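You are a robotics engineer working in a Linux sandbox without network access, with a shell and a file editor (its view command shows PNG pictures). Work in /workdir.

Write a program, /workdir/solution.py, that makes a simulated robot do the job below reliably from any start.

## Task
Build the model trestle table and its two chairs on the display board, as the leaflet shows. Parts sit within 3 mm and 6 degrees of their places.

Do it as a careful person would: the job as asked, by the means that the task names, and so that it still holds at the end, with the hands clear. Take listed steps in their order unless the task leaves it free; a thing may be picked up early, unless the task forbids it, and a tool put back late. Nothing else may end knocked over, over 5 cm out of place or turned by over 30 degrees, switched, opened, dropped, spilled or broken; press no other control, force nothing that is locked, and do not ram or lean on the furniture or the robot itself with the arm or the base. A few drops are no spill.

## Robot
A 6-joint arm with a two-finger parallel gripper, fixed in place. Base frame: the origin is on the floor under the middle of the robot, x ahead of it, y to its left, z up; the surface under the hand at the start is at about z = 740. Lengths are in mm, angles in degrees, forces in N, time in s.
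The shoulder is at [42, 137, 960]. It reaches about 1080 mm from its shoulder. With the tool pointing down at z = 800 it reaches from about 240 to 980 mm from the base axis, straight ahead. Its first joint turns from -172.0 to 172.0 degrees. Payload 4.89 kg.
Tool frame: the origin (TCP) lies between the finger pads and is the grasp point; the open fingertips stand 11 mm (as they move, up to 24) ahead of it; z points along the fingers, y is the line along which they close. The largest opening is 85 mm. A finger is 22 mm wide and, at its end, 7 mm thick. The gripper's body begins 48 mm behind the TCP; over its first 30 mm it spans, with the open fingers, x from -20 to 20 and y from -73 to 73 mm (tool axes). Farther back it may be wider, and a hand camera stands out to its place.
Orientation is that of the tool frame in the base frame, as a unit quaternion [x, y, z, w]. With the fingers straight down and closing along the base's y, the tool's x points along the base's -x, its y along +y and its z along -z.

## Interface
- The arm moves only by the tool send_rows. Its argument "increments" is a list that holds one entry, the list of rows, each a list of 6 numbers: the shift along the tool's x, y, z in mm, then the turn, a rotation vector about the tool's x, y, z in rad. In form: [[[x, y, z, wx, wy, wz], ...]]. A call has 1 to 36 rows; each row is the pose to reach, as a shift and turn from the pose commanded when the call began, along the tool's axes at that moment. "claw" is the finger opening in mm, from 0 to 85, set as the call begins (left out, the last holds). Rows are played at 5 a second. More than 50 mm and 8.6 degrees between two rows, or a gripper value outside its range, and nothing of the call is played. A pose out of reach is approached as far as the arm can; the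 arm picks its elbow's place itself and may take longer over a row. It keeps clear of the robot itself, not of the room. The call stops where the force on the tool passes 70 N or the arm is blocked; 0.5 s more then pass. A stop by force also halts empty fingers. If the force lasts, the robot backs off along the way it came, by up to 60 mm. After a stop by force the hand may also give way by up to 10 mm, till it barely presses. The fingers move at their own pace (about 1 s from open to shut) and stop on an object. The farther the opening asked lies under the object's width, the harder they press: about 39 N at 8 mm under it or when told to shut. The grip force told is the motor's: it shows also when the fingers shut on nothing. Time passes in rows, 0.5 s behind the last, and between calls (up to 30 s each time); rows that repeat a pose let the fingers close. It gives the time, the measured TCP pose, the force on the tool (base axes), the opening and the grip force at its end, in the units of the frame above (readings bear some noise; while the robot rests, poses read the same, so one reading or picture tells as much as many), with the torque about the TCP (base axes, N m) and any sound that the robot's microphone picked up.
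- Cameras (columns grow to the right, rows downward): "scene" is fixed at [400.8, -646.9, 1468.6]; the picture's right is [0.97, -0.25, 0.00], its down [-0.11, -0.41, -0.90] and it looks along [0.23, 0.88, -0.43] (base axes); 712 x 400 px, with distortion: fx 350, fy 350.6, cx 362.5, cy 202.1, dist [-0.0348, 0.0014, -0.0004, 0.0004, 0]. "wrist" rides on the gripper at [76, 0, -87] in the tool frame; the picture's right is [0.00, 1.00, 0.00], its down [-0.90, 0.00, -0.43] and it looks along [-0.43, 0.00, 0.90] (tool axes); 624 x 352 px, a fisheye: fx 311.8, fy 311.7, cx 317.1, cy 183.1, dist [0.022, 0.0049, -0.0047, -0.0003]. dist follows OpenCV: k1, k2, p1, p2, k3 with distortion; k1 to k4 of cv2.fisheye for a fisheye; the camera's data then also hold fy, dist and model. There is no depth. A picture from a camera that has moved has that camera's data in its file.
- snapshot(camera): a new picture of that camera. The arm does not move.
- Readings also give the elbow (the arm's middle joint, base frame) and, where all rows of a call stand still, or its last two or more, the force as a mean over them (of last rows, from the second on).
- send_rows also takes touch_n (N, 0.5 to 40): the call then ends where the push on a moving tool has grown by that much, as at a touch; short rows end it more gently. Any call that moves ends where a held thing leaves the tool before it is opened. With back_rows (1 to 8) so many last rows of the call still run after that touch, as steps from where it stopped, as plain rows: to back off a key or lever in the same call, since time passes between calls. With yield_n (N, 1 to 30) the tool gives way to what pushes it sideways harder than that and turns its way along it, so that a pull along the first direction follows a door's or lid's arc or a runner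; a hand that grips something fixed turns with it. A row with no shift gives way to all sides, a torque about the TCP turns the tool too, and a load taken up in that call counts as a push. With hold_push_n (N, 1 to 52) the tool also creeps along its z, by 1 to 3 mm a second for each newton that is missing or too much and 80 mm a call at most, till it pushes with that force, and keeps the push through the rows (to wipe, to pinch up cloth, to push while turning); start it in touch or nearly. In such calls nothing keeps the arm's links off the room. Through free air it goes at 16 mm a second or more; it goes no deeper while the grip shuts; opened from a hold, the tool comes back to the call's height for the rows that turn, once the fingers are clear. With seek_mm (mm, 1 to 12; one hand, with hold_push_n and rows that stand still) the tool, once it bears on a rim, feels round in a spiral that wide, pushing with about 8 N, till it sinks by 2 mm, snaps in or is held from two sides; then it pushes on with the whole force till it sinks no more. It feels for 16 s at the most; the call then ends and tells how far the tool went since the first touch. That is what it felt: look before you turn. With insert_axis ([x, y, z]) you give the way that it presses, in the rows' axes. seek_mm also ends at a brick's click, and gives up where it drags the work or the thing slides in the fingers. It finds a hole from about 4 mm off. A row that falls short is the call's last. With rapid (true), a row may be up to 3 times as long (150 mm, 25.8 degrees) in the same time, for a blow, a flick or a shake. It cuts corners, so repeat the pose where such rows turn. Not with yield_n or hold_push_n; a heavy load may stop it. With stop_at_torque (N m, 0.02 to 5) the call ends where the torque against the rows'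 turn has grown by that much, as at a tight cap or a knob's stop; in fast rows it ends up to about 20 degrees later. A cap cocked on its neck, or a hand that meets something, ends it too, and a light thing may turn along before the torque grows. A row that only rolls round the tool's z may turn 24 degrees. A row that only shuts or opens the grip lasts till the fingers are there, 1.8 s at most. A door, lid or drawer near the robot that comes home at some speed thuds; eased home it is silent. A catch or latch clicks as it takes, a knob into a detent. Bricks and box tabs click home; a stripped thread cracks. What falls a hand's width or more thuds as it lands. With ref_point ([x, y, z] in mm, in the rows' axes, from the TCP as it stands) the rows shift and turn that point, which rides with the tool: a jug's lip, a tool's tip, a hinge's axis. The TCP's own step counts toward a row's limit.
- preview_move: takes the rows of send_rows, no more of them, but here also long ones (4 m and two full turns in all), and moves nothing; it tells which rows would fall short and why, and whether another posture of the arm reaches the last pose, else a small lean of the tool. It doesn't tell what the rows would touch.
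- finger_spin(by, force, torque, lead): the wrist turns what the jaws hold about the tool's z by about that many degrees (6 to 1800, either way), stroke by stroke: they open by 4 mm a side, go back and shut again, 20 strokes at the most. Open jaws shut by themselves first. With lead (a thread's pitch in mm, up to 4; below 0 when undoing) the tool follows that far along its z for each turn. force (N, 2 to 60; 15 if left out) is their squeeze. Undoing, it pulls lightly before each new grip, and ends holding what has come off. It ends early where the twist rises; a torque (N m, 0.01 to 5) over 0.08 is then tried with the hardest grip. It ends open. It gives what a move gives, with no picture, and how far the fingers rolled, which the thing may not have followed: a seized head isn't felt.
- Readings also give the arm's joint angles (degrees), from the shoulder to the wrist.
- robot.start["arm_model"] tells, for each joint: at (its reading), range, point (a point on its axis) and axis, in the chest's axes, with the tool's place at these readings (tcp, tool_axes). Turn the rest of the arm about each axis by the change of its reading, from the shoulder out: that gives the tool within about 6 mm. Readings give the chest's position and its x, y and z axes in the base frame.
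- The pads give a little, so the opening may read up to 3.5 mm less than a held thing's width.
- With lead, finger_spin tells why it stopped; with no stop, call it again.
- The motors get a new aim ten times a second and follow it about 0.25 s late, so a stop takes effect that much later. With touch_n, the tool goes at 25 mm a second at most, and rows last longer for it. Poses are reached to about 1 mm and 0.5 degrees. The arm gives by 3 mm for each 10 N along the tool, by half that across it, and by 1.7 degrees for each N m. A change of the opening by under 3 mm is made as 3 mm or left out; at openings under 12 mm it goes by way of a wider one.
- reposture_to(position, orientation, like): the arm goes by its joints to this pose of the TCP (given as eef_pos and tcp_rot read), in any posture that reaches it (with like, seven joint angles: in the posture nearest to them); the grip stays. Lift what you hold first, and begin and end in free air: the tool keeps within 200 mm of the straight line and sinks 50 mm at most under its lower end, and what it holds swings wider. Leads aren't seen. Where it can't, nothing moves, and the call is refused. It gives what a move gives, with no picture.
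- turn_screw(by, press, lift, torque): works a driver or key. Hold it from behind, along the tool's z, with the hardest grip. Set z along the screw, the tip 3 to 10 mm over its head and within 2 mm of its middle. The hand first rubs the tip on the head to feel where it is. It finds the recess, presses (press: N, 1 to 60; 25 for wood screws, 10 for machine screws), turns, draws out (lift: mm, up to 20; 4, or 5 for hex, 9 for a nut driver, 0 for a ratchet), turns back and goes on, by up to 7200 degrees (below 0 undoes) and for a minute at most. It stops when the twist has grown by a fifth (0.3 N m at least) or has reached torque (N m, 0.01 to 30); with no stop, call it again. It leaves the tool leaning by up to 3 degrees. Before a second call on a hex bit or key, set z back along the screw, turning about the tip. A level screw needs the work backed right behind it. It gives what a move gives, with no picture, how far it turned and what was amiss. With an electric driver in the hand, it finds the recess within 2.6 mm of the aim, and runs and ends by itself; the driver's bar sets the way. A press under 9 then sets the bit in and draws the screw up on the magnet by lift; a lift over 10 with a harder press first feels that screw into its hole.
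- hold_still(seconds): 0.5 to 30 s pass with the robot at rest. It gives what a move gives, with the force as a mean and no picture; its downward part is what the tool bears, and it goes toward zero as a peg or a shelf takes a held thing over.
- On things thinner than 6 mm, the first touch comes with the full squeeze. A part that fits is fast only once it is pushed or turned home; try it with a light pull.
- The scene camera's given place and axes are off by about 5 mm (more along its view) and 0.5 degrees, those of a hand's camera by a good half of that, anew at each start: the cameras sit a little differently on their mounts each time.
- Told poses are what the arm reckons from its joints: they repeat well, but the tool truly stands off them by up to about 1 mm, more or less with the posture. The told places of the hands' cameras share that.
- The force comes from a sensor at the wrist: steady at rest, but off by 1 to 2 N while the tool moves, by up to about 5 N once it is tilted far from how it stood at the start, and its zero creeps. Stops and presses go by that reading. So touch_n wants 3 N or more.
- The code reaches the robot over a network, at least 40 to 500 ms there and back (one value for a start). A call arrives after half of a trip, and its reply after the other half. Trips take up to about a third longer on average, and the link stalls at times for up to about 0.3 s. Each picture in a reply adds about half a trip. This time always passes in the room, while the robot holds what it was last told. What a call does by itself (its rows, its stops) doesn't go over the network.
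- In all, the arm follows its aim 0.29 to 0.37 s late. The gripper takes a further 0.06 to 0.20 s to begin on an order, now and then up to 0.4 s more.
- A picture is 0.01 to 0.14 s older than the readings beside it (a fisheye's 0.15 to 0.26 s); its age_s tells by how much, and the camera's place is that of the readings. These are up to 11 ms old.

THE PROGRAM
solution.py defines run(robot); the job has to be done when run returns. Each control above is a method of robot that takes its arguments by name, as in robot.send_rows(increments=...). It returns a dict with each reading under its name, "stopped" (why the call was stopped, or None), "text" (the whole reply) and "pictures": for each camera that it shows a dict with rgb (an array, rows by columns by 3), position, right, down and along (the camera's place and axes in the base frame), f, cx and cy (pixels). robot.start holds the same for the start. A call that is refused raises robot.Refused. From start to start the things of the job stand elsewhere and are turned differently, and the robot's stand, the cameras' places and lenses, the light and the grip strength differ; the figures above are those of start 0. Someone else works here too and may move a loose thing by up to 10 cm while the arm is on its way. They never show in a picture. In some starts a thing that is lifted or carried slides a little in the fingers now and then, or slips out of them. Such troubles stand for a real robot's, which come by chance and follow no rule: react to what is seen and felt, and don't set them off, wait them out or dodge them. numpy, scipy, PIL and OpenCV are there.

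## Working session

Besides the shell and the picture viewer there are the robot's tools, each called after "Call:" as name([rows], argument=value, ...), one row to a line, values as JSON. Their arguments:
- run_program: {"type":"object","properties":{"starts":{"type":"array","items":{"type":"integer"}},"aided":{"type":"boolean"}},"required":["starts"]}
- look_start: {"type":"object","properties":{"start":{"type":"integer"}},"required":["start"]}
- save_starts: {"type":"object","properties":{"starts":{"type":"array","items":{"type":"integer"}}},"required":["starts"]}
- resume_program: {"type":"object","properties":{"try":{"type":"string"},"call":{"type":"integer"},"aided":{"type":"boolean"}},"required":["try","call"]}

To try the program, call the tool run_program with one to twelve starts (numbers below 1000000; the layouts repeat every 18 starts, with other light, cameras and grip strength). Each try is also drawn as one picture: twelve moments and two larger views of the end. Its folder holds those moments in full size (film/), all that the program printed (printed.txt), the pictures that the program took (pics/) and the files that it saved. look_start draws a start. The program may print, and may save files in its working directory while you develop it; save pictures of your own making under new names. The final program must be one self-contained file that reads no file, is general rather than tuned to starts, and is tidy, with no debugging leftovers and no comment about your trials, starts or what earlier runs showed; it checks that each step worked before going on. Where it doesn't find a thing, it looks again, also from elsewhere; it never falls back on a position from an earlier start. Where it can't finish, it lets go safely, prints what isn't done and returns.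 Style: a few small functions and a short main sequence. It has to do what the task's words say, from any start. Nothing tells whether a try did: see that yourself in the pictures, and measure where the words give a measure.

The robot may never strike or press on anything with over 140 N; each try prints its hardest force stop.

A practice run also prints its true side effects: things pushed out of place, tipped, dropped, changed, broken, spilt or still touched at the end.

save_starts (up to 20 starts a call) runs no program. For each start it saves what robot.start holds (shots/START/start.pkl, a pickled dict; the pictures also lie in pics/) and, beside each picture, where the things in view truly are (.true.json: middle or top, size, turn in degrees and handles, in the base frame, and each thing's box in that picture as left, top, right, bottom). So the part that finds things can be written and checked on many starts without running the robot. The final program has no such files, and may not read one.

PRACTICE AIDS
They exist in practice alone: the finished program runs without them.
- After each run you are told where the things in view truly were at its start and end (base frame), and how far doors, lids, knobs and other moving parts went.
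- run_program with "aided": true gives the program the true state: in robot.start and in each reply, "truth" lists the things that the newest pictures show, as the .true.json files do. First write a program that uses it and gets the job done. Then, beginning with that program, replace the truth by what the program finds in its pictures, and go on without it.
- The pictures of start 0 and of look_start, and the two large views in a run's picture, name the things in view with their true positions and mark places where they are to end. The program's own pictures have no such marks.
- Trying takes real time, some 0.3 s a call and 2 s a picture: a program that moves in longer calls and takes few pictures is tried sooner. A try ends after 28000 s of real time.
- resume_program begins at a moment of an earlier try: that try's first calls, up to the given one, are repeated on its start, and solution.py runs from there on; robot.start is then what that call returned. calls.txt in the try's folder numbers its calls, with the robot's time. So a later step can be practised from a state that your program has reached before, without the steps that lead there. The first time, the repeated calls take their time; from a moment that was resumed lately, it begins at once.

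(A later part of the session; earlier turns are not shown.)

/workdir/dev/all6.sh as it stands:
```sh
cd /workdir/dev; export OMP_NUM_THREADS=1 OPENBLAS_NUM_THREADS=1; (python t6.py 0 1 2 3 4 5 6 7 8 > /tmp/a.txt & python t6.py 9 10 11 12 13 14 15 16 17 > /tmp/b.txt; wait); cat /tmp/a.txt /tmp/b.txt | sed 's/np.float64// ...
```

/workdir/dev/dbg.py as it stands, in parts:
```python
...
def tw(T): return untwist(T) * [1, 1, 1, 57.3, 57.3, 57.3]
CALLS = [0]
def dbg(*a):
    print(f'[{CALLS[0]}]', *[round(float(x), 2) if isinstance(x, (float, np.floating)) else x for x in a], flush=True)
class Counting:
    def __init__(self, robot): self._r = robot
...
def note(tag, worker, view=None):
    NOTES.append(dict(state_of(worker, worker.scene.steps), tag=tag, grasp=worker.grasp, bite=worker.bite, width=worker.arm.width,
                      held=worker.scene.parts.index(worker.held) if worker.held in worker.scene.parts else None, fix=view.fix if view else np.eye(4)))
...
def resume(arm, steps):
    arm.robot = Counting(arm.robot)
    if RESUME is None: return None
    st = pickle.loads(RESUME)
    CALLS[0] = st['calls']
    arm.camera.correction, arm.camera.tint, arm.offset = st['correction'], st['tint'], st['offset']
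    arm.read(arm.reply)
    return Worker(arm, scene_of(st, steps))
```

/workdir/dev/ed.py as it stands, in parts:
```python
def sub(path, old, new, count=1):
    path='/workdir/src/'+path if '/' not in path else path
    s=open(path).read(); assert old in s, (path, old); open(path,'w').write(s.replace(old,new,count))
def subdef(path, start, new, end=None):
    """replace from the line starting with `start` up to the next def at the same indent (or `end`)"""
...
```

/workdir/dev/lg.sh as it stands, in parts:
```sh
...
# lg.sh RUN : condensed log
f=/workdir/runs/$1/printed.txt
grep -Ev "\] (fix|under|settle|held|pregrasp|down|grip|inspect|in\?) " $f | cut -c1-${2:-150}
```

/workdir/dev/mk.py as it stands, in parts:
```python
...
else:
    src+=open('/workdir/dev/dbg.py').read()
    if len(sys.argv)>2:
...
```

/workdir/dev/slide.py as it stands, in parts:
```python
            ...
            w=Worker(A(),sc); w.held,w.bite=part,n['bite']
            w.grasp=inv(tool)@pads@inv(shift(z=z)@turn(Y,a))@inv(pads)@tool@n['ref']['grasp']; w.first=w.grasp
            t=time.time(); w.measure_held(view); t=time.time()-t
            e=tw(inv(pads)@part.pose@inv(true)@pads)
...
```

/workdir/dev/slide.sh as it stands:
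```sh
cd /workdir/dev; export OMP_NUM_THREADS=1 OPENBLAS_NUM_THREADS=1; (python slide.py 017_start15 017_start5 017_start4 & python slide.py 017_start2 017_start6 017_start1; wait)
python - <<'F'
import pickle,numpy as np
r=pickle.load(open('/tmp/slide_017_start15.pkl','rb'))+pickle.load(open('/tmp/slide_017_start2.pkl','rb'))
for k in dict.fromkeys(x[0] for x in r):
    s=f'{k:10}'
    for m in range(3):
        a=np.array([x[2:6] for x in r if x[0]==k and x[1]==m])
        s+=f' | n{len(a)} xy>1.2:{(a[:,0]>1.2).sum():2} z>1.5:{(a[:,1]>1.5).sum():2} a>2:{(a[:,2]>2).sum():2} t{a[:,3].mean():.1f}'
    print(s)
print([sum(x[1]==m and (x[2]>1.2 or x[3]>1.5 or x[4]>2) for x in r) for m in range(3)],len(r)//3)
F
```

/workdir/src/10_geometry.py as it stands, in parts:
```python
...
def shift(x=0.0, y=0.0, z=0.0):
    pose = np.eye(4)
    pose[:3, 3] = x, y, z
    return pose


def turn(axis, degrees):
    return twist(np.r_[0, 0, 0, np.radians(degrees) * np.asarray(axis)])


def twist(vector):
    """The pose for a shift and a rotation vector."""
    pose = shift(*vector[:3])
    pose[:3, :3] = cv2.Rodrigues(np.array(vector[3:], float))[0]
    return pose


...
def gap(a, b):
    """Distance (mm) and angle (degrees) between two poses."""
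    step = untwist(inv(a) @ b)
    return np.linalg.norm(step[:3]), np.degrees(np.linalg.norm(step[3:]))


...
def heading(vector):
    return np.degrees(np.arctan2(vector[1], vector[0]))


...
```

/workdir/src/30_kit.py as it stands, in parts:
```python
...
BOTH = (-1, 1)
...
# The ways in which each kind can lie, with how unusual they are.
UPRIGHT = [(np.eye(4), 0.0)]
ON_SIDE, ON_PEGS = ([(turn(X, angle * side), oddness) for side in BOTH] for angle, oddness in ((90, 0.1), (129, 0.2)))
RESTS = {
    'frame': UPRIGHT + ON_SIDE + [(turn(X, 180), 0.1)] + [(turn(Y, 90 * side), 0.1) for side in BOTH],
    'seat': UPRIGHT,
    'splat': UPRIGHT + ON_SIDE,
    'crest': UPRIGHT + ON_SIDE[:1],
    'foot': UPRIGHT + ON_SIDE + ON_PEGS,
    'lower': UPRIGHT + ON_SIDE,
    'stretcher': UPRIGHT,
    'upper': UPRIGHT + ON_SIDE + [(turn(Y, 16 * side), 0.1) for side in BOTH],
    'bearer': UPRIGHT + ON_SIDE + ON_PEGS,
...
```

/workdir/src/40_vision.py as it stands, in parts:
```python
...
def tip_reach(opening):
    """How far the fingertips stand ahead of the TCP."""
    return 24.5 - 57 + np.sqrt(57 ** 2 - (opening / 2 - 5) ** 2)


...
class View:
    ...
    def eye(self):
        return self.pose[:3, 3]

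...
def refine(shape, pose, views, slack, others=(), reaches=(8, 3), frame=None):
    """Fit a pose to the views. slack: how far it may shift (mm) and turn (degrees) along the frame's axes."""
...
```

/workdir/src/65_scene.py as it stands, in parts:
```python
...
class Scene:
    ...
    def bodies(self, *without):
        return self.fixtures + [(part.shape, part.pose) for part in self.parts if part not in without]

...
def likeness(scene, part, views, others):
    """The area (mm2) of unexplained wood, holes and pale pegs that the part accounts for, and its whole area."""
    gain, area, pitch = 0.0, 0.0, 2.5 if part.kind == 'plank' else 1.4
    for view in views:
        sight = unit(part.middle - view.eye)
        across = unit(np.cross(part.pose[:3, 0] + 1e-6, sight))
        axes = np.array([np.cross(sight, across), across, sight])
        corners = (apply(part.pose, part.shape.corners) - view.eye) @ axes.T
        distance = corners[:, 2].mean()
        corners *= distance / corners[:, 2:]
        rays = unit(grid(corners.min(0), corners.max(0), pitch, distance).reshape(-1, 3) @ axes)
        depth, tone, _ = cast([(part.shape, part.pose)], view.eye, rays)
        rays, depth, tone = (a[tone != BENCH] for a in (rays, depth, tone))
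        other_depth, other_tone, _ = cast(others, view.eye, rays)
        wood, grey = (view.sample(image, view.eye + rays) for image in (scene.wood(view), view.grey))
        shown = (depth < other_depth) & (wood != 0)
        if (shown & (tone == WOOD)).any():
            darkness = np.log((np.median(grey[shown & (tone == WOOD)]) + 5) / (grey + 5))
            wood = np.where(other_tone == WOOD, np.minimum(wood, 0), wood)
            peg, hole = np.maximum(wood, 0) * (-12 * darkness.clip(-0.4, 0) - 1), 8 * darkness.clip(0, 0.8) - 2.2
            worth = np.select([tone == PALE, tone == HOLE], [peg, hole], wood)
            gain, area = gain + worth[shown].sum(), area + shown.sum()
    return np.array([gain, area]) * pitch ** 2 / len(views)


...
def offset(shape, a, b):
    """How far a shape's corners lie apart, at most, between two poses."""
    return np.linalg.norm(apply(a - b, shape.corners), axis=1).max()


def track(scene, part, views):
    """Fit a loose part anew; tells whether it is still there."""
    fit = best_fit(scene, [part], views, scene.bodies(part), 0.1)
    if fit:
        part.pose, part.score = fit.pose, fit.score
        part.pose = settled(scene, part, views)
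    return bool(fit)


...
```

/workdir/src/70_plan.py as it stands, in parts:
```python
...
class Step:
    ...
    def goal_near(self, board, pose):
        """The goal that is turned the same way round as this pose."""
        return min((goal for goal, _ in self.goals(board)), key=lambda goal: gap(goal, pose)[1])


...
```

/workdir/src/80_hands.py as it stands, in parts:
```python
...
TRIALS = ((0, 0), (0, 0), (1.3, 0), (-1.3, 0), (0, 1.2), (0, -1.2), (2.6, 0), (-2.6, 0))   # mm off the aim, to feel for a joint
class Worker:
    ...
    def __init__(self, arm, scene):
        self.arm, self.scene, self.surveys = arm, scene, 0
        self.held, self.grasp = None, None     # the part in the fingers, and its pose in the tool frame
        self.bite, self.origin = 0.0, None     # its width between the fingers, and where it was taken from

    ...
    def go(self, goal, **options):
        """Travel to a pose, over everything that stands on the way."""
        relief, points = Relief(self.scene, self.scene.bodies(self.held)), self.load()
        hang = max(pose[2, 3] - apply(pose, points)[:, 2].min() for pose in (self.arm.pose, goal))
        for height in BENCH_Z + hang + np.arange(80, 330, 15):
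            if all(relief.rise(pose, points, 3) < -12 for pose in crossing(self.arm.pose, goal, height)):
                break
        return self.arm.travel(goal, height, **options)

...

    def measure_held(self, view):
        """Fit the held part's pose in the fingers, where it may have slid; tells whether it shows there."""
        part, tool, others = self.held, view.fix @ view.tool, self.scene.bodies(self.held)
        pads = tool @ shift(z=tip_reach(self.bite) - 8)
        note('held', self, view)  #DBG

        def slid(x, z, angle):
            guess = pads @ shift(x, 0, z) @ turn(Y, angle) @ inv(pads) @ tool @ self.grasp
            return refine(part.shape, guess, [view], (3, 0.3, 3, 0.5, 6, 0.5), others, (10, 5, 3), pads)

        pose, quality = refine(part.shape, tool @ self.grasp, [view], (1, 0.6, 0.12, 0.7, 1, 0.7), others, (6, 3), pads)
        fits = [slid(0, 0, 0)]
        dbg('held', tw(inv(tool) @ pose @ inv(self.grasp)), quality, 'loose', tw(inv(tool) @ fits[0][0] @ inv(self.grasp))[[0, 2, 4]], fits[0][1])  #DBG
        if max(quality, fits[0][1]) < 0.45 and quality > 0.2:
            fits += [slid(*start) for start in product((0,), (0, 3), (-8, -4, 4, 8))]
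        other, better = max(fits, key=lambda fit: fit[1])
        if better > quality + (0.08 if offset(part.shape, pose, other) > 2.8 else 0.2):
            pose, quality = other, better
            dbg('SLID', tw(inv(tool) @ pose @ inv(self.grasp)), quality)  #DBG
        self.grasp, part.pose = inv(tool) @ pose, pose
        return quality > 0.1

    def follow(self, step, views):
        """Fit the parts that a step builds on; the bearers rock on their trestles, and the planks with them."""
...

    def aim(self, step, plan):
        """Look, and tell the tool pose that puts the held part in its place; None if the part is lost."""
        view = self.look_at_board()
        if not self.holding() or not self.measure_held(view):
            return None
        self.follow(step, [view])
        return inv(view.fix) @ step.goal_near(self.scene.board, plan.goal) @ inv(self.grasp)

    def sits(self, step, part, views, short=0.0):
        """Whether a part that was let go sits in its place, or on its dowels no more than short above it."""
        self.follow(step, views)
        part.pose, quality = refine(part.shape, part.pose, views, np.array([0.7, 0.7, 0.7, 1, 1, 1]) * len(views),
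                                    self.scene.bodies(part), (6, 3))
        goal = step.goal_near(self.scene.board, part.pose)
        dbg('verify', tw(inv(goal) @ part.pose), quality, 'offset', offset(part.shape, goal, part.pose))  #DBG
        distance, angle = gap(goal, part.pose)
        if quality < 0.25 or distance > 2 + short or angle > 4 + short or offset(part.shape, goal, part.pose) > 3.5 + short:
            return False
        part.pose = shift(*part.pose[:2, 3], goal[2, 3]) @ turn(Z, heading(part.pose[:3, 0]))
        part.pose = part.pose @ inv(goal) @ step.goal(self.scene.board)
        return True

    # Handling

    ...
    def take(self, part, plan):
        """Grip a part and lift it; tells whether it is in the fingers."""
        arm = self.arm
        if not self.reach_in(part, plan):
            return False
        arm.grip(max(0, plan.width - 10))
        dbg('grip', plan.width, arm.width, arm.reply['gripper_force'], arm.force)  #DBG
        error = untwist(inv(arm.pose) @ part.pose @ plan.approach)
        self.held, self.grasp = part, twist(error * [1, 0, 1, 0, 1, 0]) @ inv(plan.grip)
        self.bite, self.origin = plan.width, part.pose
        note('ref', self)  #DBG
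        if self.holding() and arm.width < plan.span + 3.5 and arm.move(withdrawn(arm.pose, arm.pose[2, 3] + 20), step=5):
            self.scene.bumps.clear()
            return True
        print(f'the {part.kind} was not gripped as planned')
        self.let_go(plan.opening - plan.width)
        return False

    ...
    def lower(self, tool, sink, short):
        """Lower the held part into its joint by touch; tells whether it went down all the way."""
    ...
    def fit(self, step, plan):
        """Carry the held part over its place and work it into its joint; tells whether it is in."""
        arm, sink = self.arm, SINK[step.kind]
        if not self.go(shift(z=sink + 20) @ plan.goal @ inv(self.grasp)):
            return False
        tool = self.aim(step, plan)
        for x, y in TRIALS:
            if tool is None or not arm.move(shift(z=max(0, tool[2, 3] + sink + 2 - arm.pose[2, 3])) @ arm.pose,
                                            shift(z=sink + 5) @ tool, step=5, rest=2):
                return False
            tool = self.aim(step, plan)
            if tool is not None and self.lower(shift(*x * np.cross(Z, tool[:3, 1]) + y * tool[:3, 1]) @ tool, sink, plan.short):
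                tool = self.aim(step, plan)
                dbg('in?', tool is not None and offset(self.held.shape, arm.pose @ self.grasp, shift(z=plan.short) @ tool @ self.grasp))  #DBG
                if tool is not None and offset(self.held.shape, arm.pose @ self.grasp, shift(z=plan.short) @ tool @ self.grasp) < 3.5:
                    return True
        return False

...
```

View /tmp/o.png

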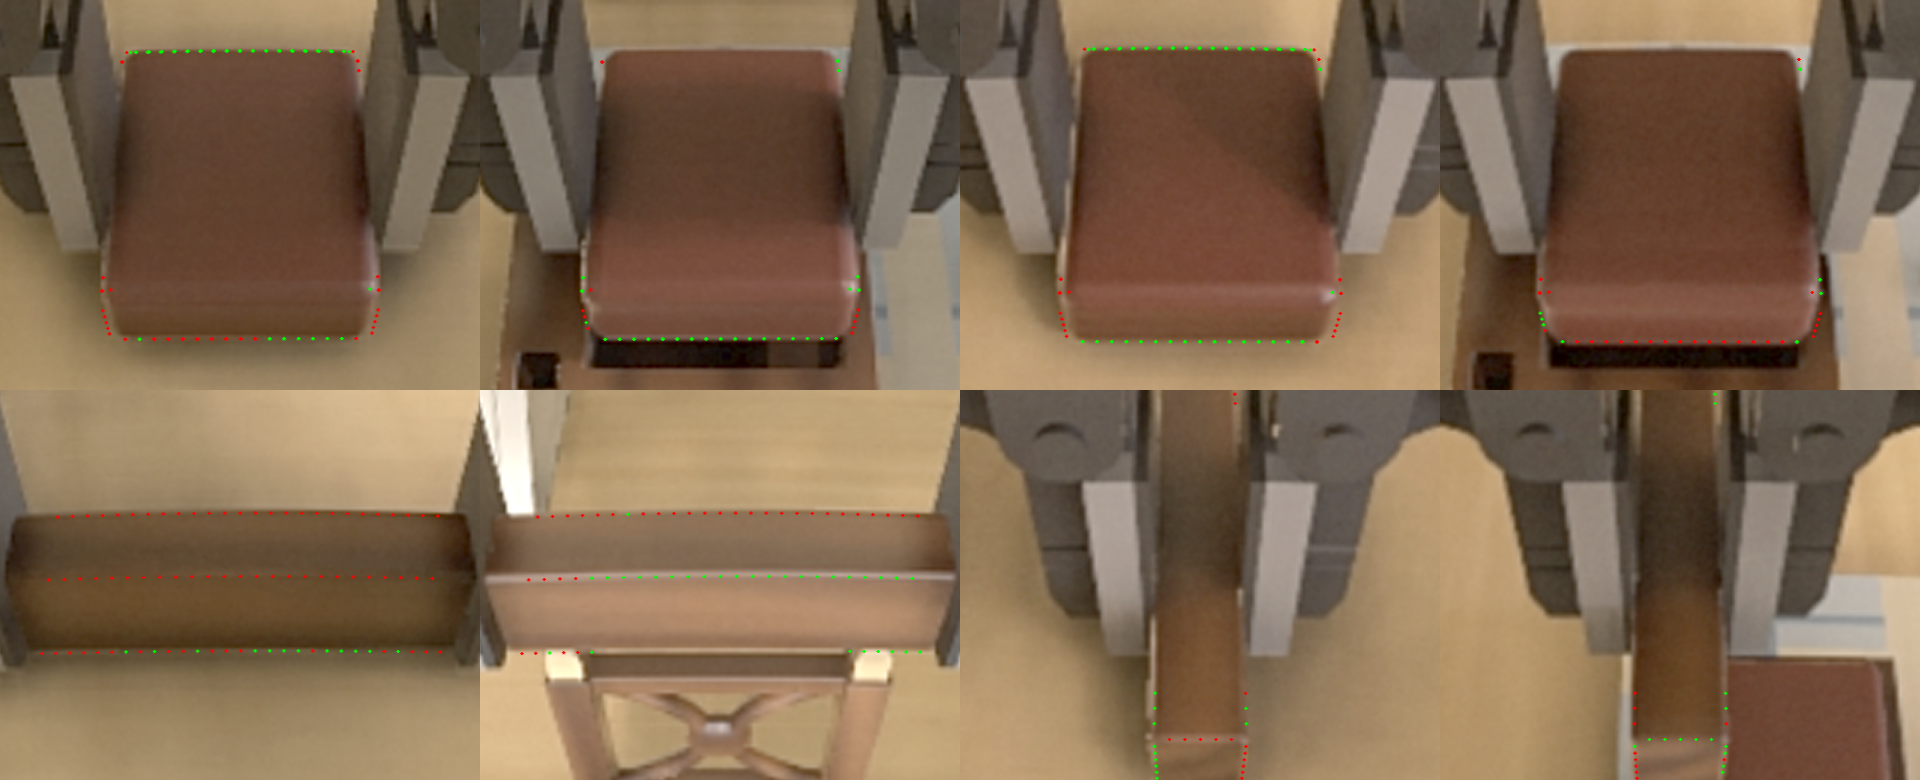

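```bash
cd /workdir && python - <<'E'
import sys; sys.path.insert(0,'dev')
from ed import *
subdef('80_hands.py','def measure_held(','''    def measure_held(self, view, margin):
        """Fit the held part in the fingers; a slide is believed if it fits better by the margin. Tells whether it shows."""
        part, tool, others = self.held, view.fix @ view.tool, self.scene.bodies(self.held)
        pads = tool @ shift(z=tip_reach(self.bite) - 8)
        note('held', self, view)  #DBG

        def slid(drop, angle):
            guess = pads @ shift(*-drop * tool[2, :3] * [1, 0, 1]) @ turn(Y, angle) @ inv(pads) @ tool @ self.first_grasp
            return refine(part.shape, guess, [view], (0.6, 0.4, 1, 0.5, 2, 0.5), others, (5, 3), pads)

        pose, quality = refine(part.shape, tool @ self.grasp, [view], (0.8, 0.6, 0.12, 0.7, 0.8, 0.7), others, (5, 3), pads)
        other, better = max((slid(*start) for start in product((0.5, 2.5, 4.5), range(-8, 9, 4))), key=lambda fit: fit[1])
        dbg('held', tw(inv(tool) @ pose @ inv(self.grasp)), quality, 'loose', tw(inv(pads) @ other @ inv(self.first_grasp) @ inv(tool) @ pads)[[0, 2, 4]], better)  #DBG
        if better > quality + margin:
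            dbg('SLID', tw(inv(pads) @ other @ inv(self.first_grasp) @ inv(tool) @ pads), quality, better)  #DBG
            pose, quality = other, better
        self.grasp, part.pose = inv(tool) @ pose, pose
        return quality > 0.1
''')
sub('80_hands.py',"""        self.held, self.grasp = None, None     # the part in the fingers, and its pose in the tool frame
""","""        self.held = None                       # the part in the fingers
        self.grasp = self.first_grasp = None   # its pose in the tool frame, now and as it was gripped
""")
sub('80_hands.py',"""        self.held, self.grasp = part, twist(error * [1, 0, 1, 0, 1, 0]) @ inv(plan.grip)
        self.bite, self.origin = plan.width, part.pose
""","""        self.grasp = self.first_grasp = twist(error * [1, 0, 1, 0, 1, 0]) @ inv(plan.grip)
        self.held, self.bite, self.origin = part, plan.width, part.pose
""")
sub('80_hands.py',"def aim(self, step, plan):","def aim(self, step, plan, margin=0.09):")
sub('80_hands.py',"not self.measure_held(view):","not self.measure_held(view, margin):")
sub('80_hands.py',"""        for x, y in TRIALS:""","""        for trial, (x, y) in enumerate(TRIALS):""")
sub('80_hands.py',"""            tool = self.aim(step, plan)
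            if tool is not None and self.lower(""","""            tool = self.aim(step, plan, 0.03 if trial == 1 else 0.09)
            if tool is not None and self.lower(""")
sub('80_hands.py',"""                tool = self.aim(step, plan)
                dbg('in?'""","""                tool = self.aim(step, plan, 0.15)
                dbg('in?'""")
subdef('80_hands.py','def sits(','''    def sits(self, step, part, views, short=0.0):
        """Whether a part that was let go sits in its place, or on its dowels no more than short above it."""
        self.follow(step, views)
        goal, others = step.goal_near(self.scene.board, part.pose), self.scene.bodies(part)
        part.pose, quality = refine(part.shape, part.pose, views, np.array([0.7, 0.7, 0.7, 1, 1, 1]) * len(views), others, (6, 3))
        home, as_good = refine(part.shape, goal, views, (0.2, 0.2, 0.1, 0.2, 0.2, 0.2), others, (3,))
        dbg('verify', tw(inv(goal) @ part.pose), quality, 'offset', offset(part.shape, goal, part.pose), 'home', as_good, offset(part.shape, goal, home))  #DBG
        if not close(part.shape, goal, part.pose, short) and as_good > 0.8 * quality:
            part.pose = home
        if quality < 0.25 or not close(part.shape, goal, part.pose, short):
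            return False
        part.pose = shift(*part.pose[:2, 3], goal[2, 3]) @ turn(Z, heading(part.pose[:3, 0]))
        part.pose = part.pose @ inv(goal) @ step.goal(self.scene.board)
        return True
''')
sub('65_scene.py',"""def track(scene""","""def close(shape, a, b, extra=0.0):
    distance, angle = gap(a, b)
    return distance < 2 + extra and angle < 4 + extra and offset(shape, a, b) < 3.5 + extra


def track(scene""")
sub('65_scene.py',"np.minimum(wood, 0), wood)","np.minimum(wood, 0.2), wood)")
sub('80_hands.py',"np.arange(80, 330, 15)","np.arange(50, 330, 10)")
sub('30_kit.py',"    'stretcher': UPRIGHT,\n","    'stretcher': UPRIGHT + ON_SIDE[:1],\n")
sub('30_kit.py',"    'upper': UPRIGHT + ON_SIDE + [(turn(Y, 16 * side), 0.1) for side in BOTH],","    'upper': UPRIGHT + ON_SIDE + UPSIDE_DOWN + [(turn(Y, 16 * side), 0.1) for side in BOTH],")
sub('30_kit.py',"UPRIGHT + ON_SIDE + [(turn(X, 180), 0.1)] +","UPRIGHT + ON_SIDE + UPSIDE_DOWN +")
sub('30_kit.py',"    'crest': UPRIGHT + ON_SIDE[:1],","    'crest': UPRIGHT + ON_SIDE + UPSIDE_DOWN,")
sub('30_kit.py',"UPRIGHT = [(np.eye(4), 0.0)]\n","UPRIGHT, UPSIDE_DOWN = [(np.eye(4), 0.0)], [(turn(X, 180), 0.15)]\n")
sub('/workdir/dev/dbg.py',"""def dbg(*a):
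    print(f'[{CALLS[0]}]', *[round(float(x), 2) if isinstance(x, (float, np.floating)) else x for x in a], flush=True)
""","""import builtins
LOG = [None]
def dbg(*a):
    builtins.print(f'[{CALLS[0]}]', *[round(float(x), 2) if isinstance(x, (float, np.floating)) else x for x in a], flush=True, file=LOG[0])
def print(*a, **k):
    builtins.print(*a, **k)
    if LOG[0]: dbg('>>>', *a)
""")
sub('/workdir/dev/dbg.py',"""    arm.robot = Counting(arm.robot)
""","""    arm.robot = Counting(arm.robot)
    LOG[0] = open('log.txt', 'w')
""")
sub('/workdir/dev/dbg.py',"""            return r
""","""            if name == 'send_rows' and r.get('sound'): dbg('SOUND', r['sound'])
            return r
""")
E
sed -i 's#printed.txt#log.txt#' dev/lg.sh; sed -i 's/w.first=w.grasp/w.first_grasp=w.grasp/; s/w.measure_held(view)/w.measure_held(view,0.09)/' dev/slide.py; bash dev/slide.sh; python dev/mk.py
```

```text
frame      | n24 xy>1.2: 1 z>1.5: 0 a>2: 1 t0.5 | n24 xy>1.2: 2 z>1.5: 0 a>2: 2 t0.5 | n24 xy>1.2: 2 z>1.5: 0 a>2: 1 t0.5
seat       | n24 xy>1.2: 0 z>1.5: 0 a>2: 0 t0.2 | n24 xy>1.2:12 z>1.5:10 a>2: 4 t0.2 | n24 xy>1.2: 8 z>1.5: 6 a>2:11 t0.2
splat      | n20 xy>1.2: 0 z>1.5: 0 a>2: 0 t0.3 | n20 xy>1.2: 0 z>1.5: 0 a>2: 0 t0.2 | n20 xy>1.2: 0 z>1.5: 0 a>2: 0 t0.2
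crest      | n20 xy>1.2: 0 z>1.5: 0 a>2: 0 t0.1 | n20 xy>1.2: 0 z>1.5: 2 a>2: 9 t0.1 | n20 xy>1.2: 1 z>1.5: 6 a>2: 9 t0.1
foot       | n18 xy>1.2: 0 z>1.5: 0 a>2: 0 t0.2 | n18 xy>1.2: 1 z>1.5: 1 a>2: 0 t0.2 | n18 xy>1.2: 1 z>1.5: 0 a>2: 1 t0.2
lower      | n18 xy>1.2: 0 z>1.5: 0 a>2: 0 t0.2 | n18 xy>1.2: 1 z>1.5: 7 a>2: 3 t0.2 | n18 xy>1.2: 7 z>1.5: 7 a>2: 9 t0.2
stretcher  | n8 xy>1.2: 0 z>1.5: 0 a>2: 0 t0.1 | n8 xy>1.2: 0 z>1.5: 1 a>2: 0 t0.1 | n8 xy>1.2: 0 z>1.5: 1 a>2: 1 t0.1
upper      | n16 xy>1.2: 0 z>1.5: 0 a>2: 0 t0.3 | n16 xy>1.2: 1 z>1.5: 2 a>2: 0 t0.3 | n16 xy>1.2: 0 z>1.5: 0 a>2: 0 t0.3
bearer     | n14 xy>1.2: 0 z>1.5: 0 a>2: 0 t0.3 | n14 xy>1.2: 0 z>1.5: 0 a>2: 0 t0.3 | n14 xy>1.2: 0 z>1.5: 0 a>2: 0 t0.3
plank      | n16 xy>1.2: 0 z>1.5: 0 a>2: 0 t0.1 | n16 xy>1.2: 0 z>1.5: 0 a>2: 0 t0.1 | n16 xy>1.2: 0 z>1.5: 2 a>2: 3 t0.1
[np.int64(1), np.int64(40), np.int64(36)] 178
```

```bash
cd /workdir && time bash dev/all6.sh | grep -v "^[0-9]* .* 20 t"
```

```text
real	3m16.447s
user	6m21.792s
sys	0m0.676s
```

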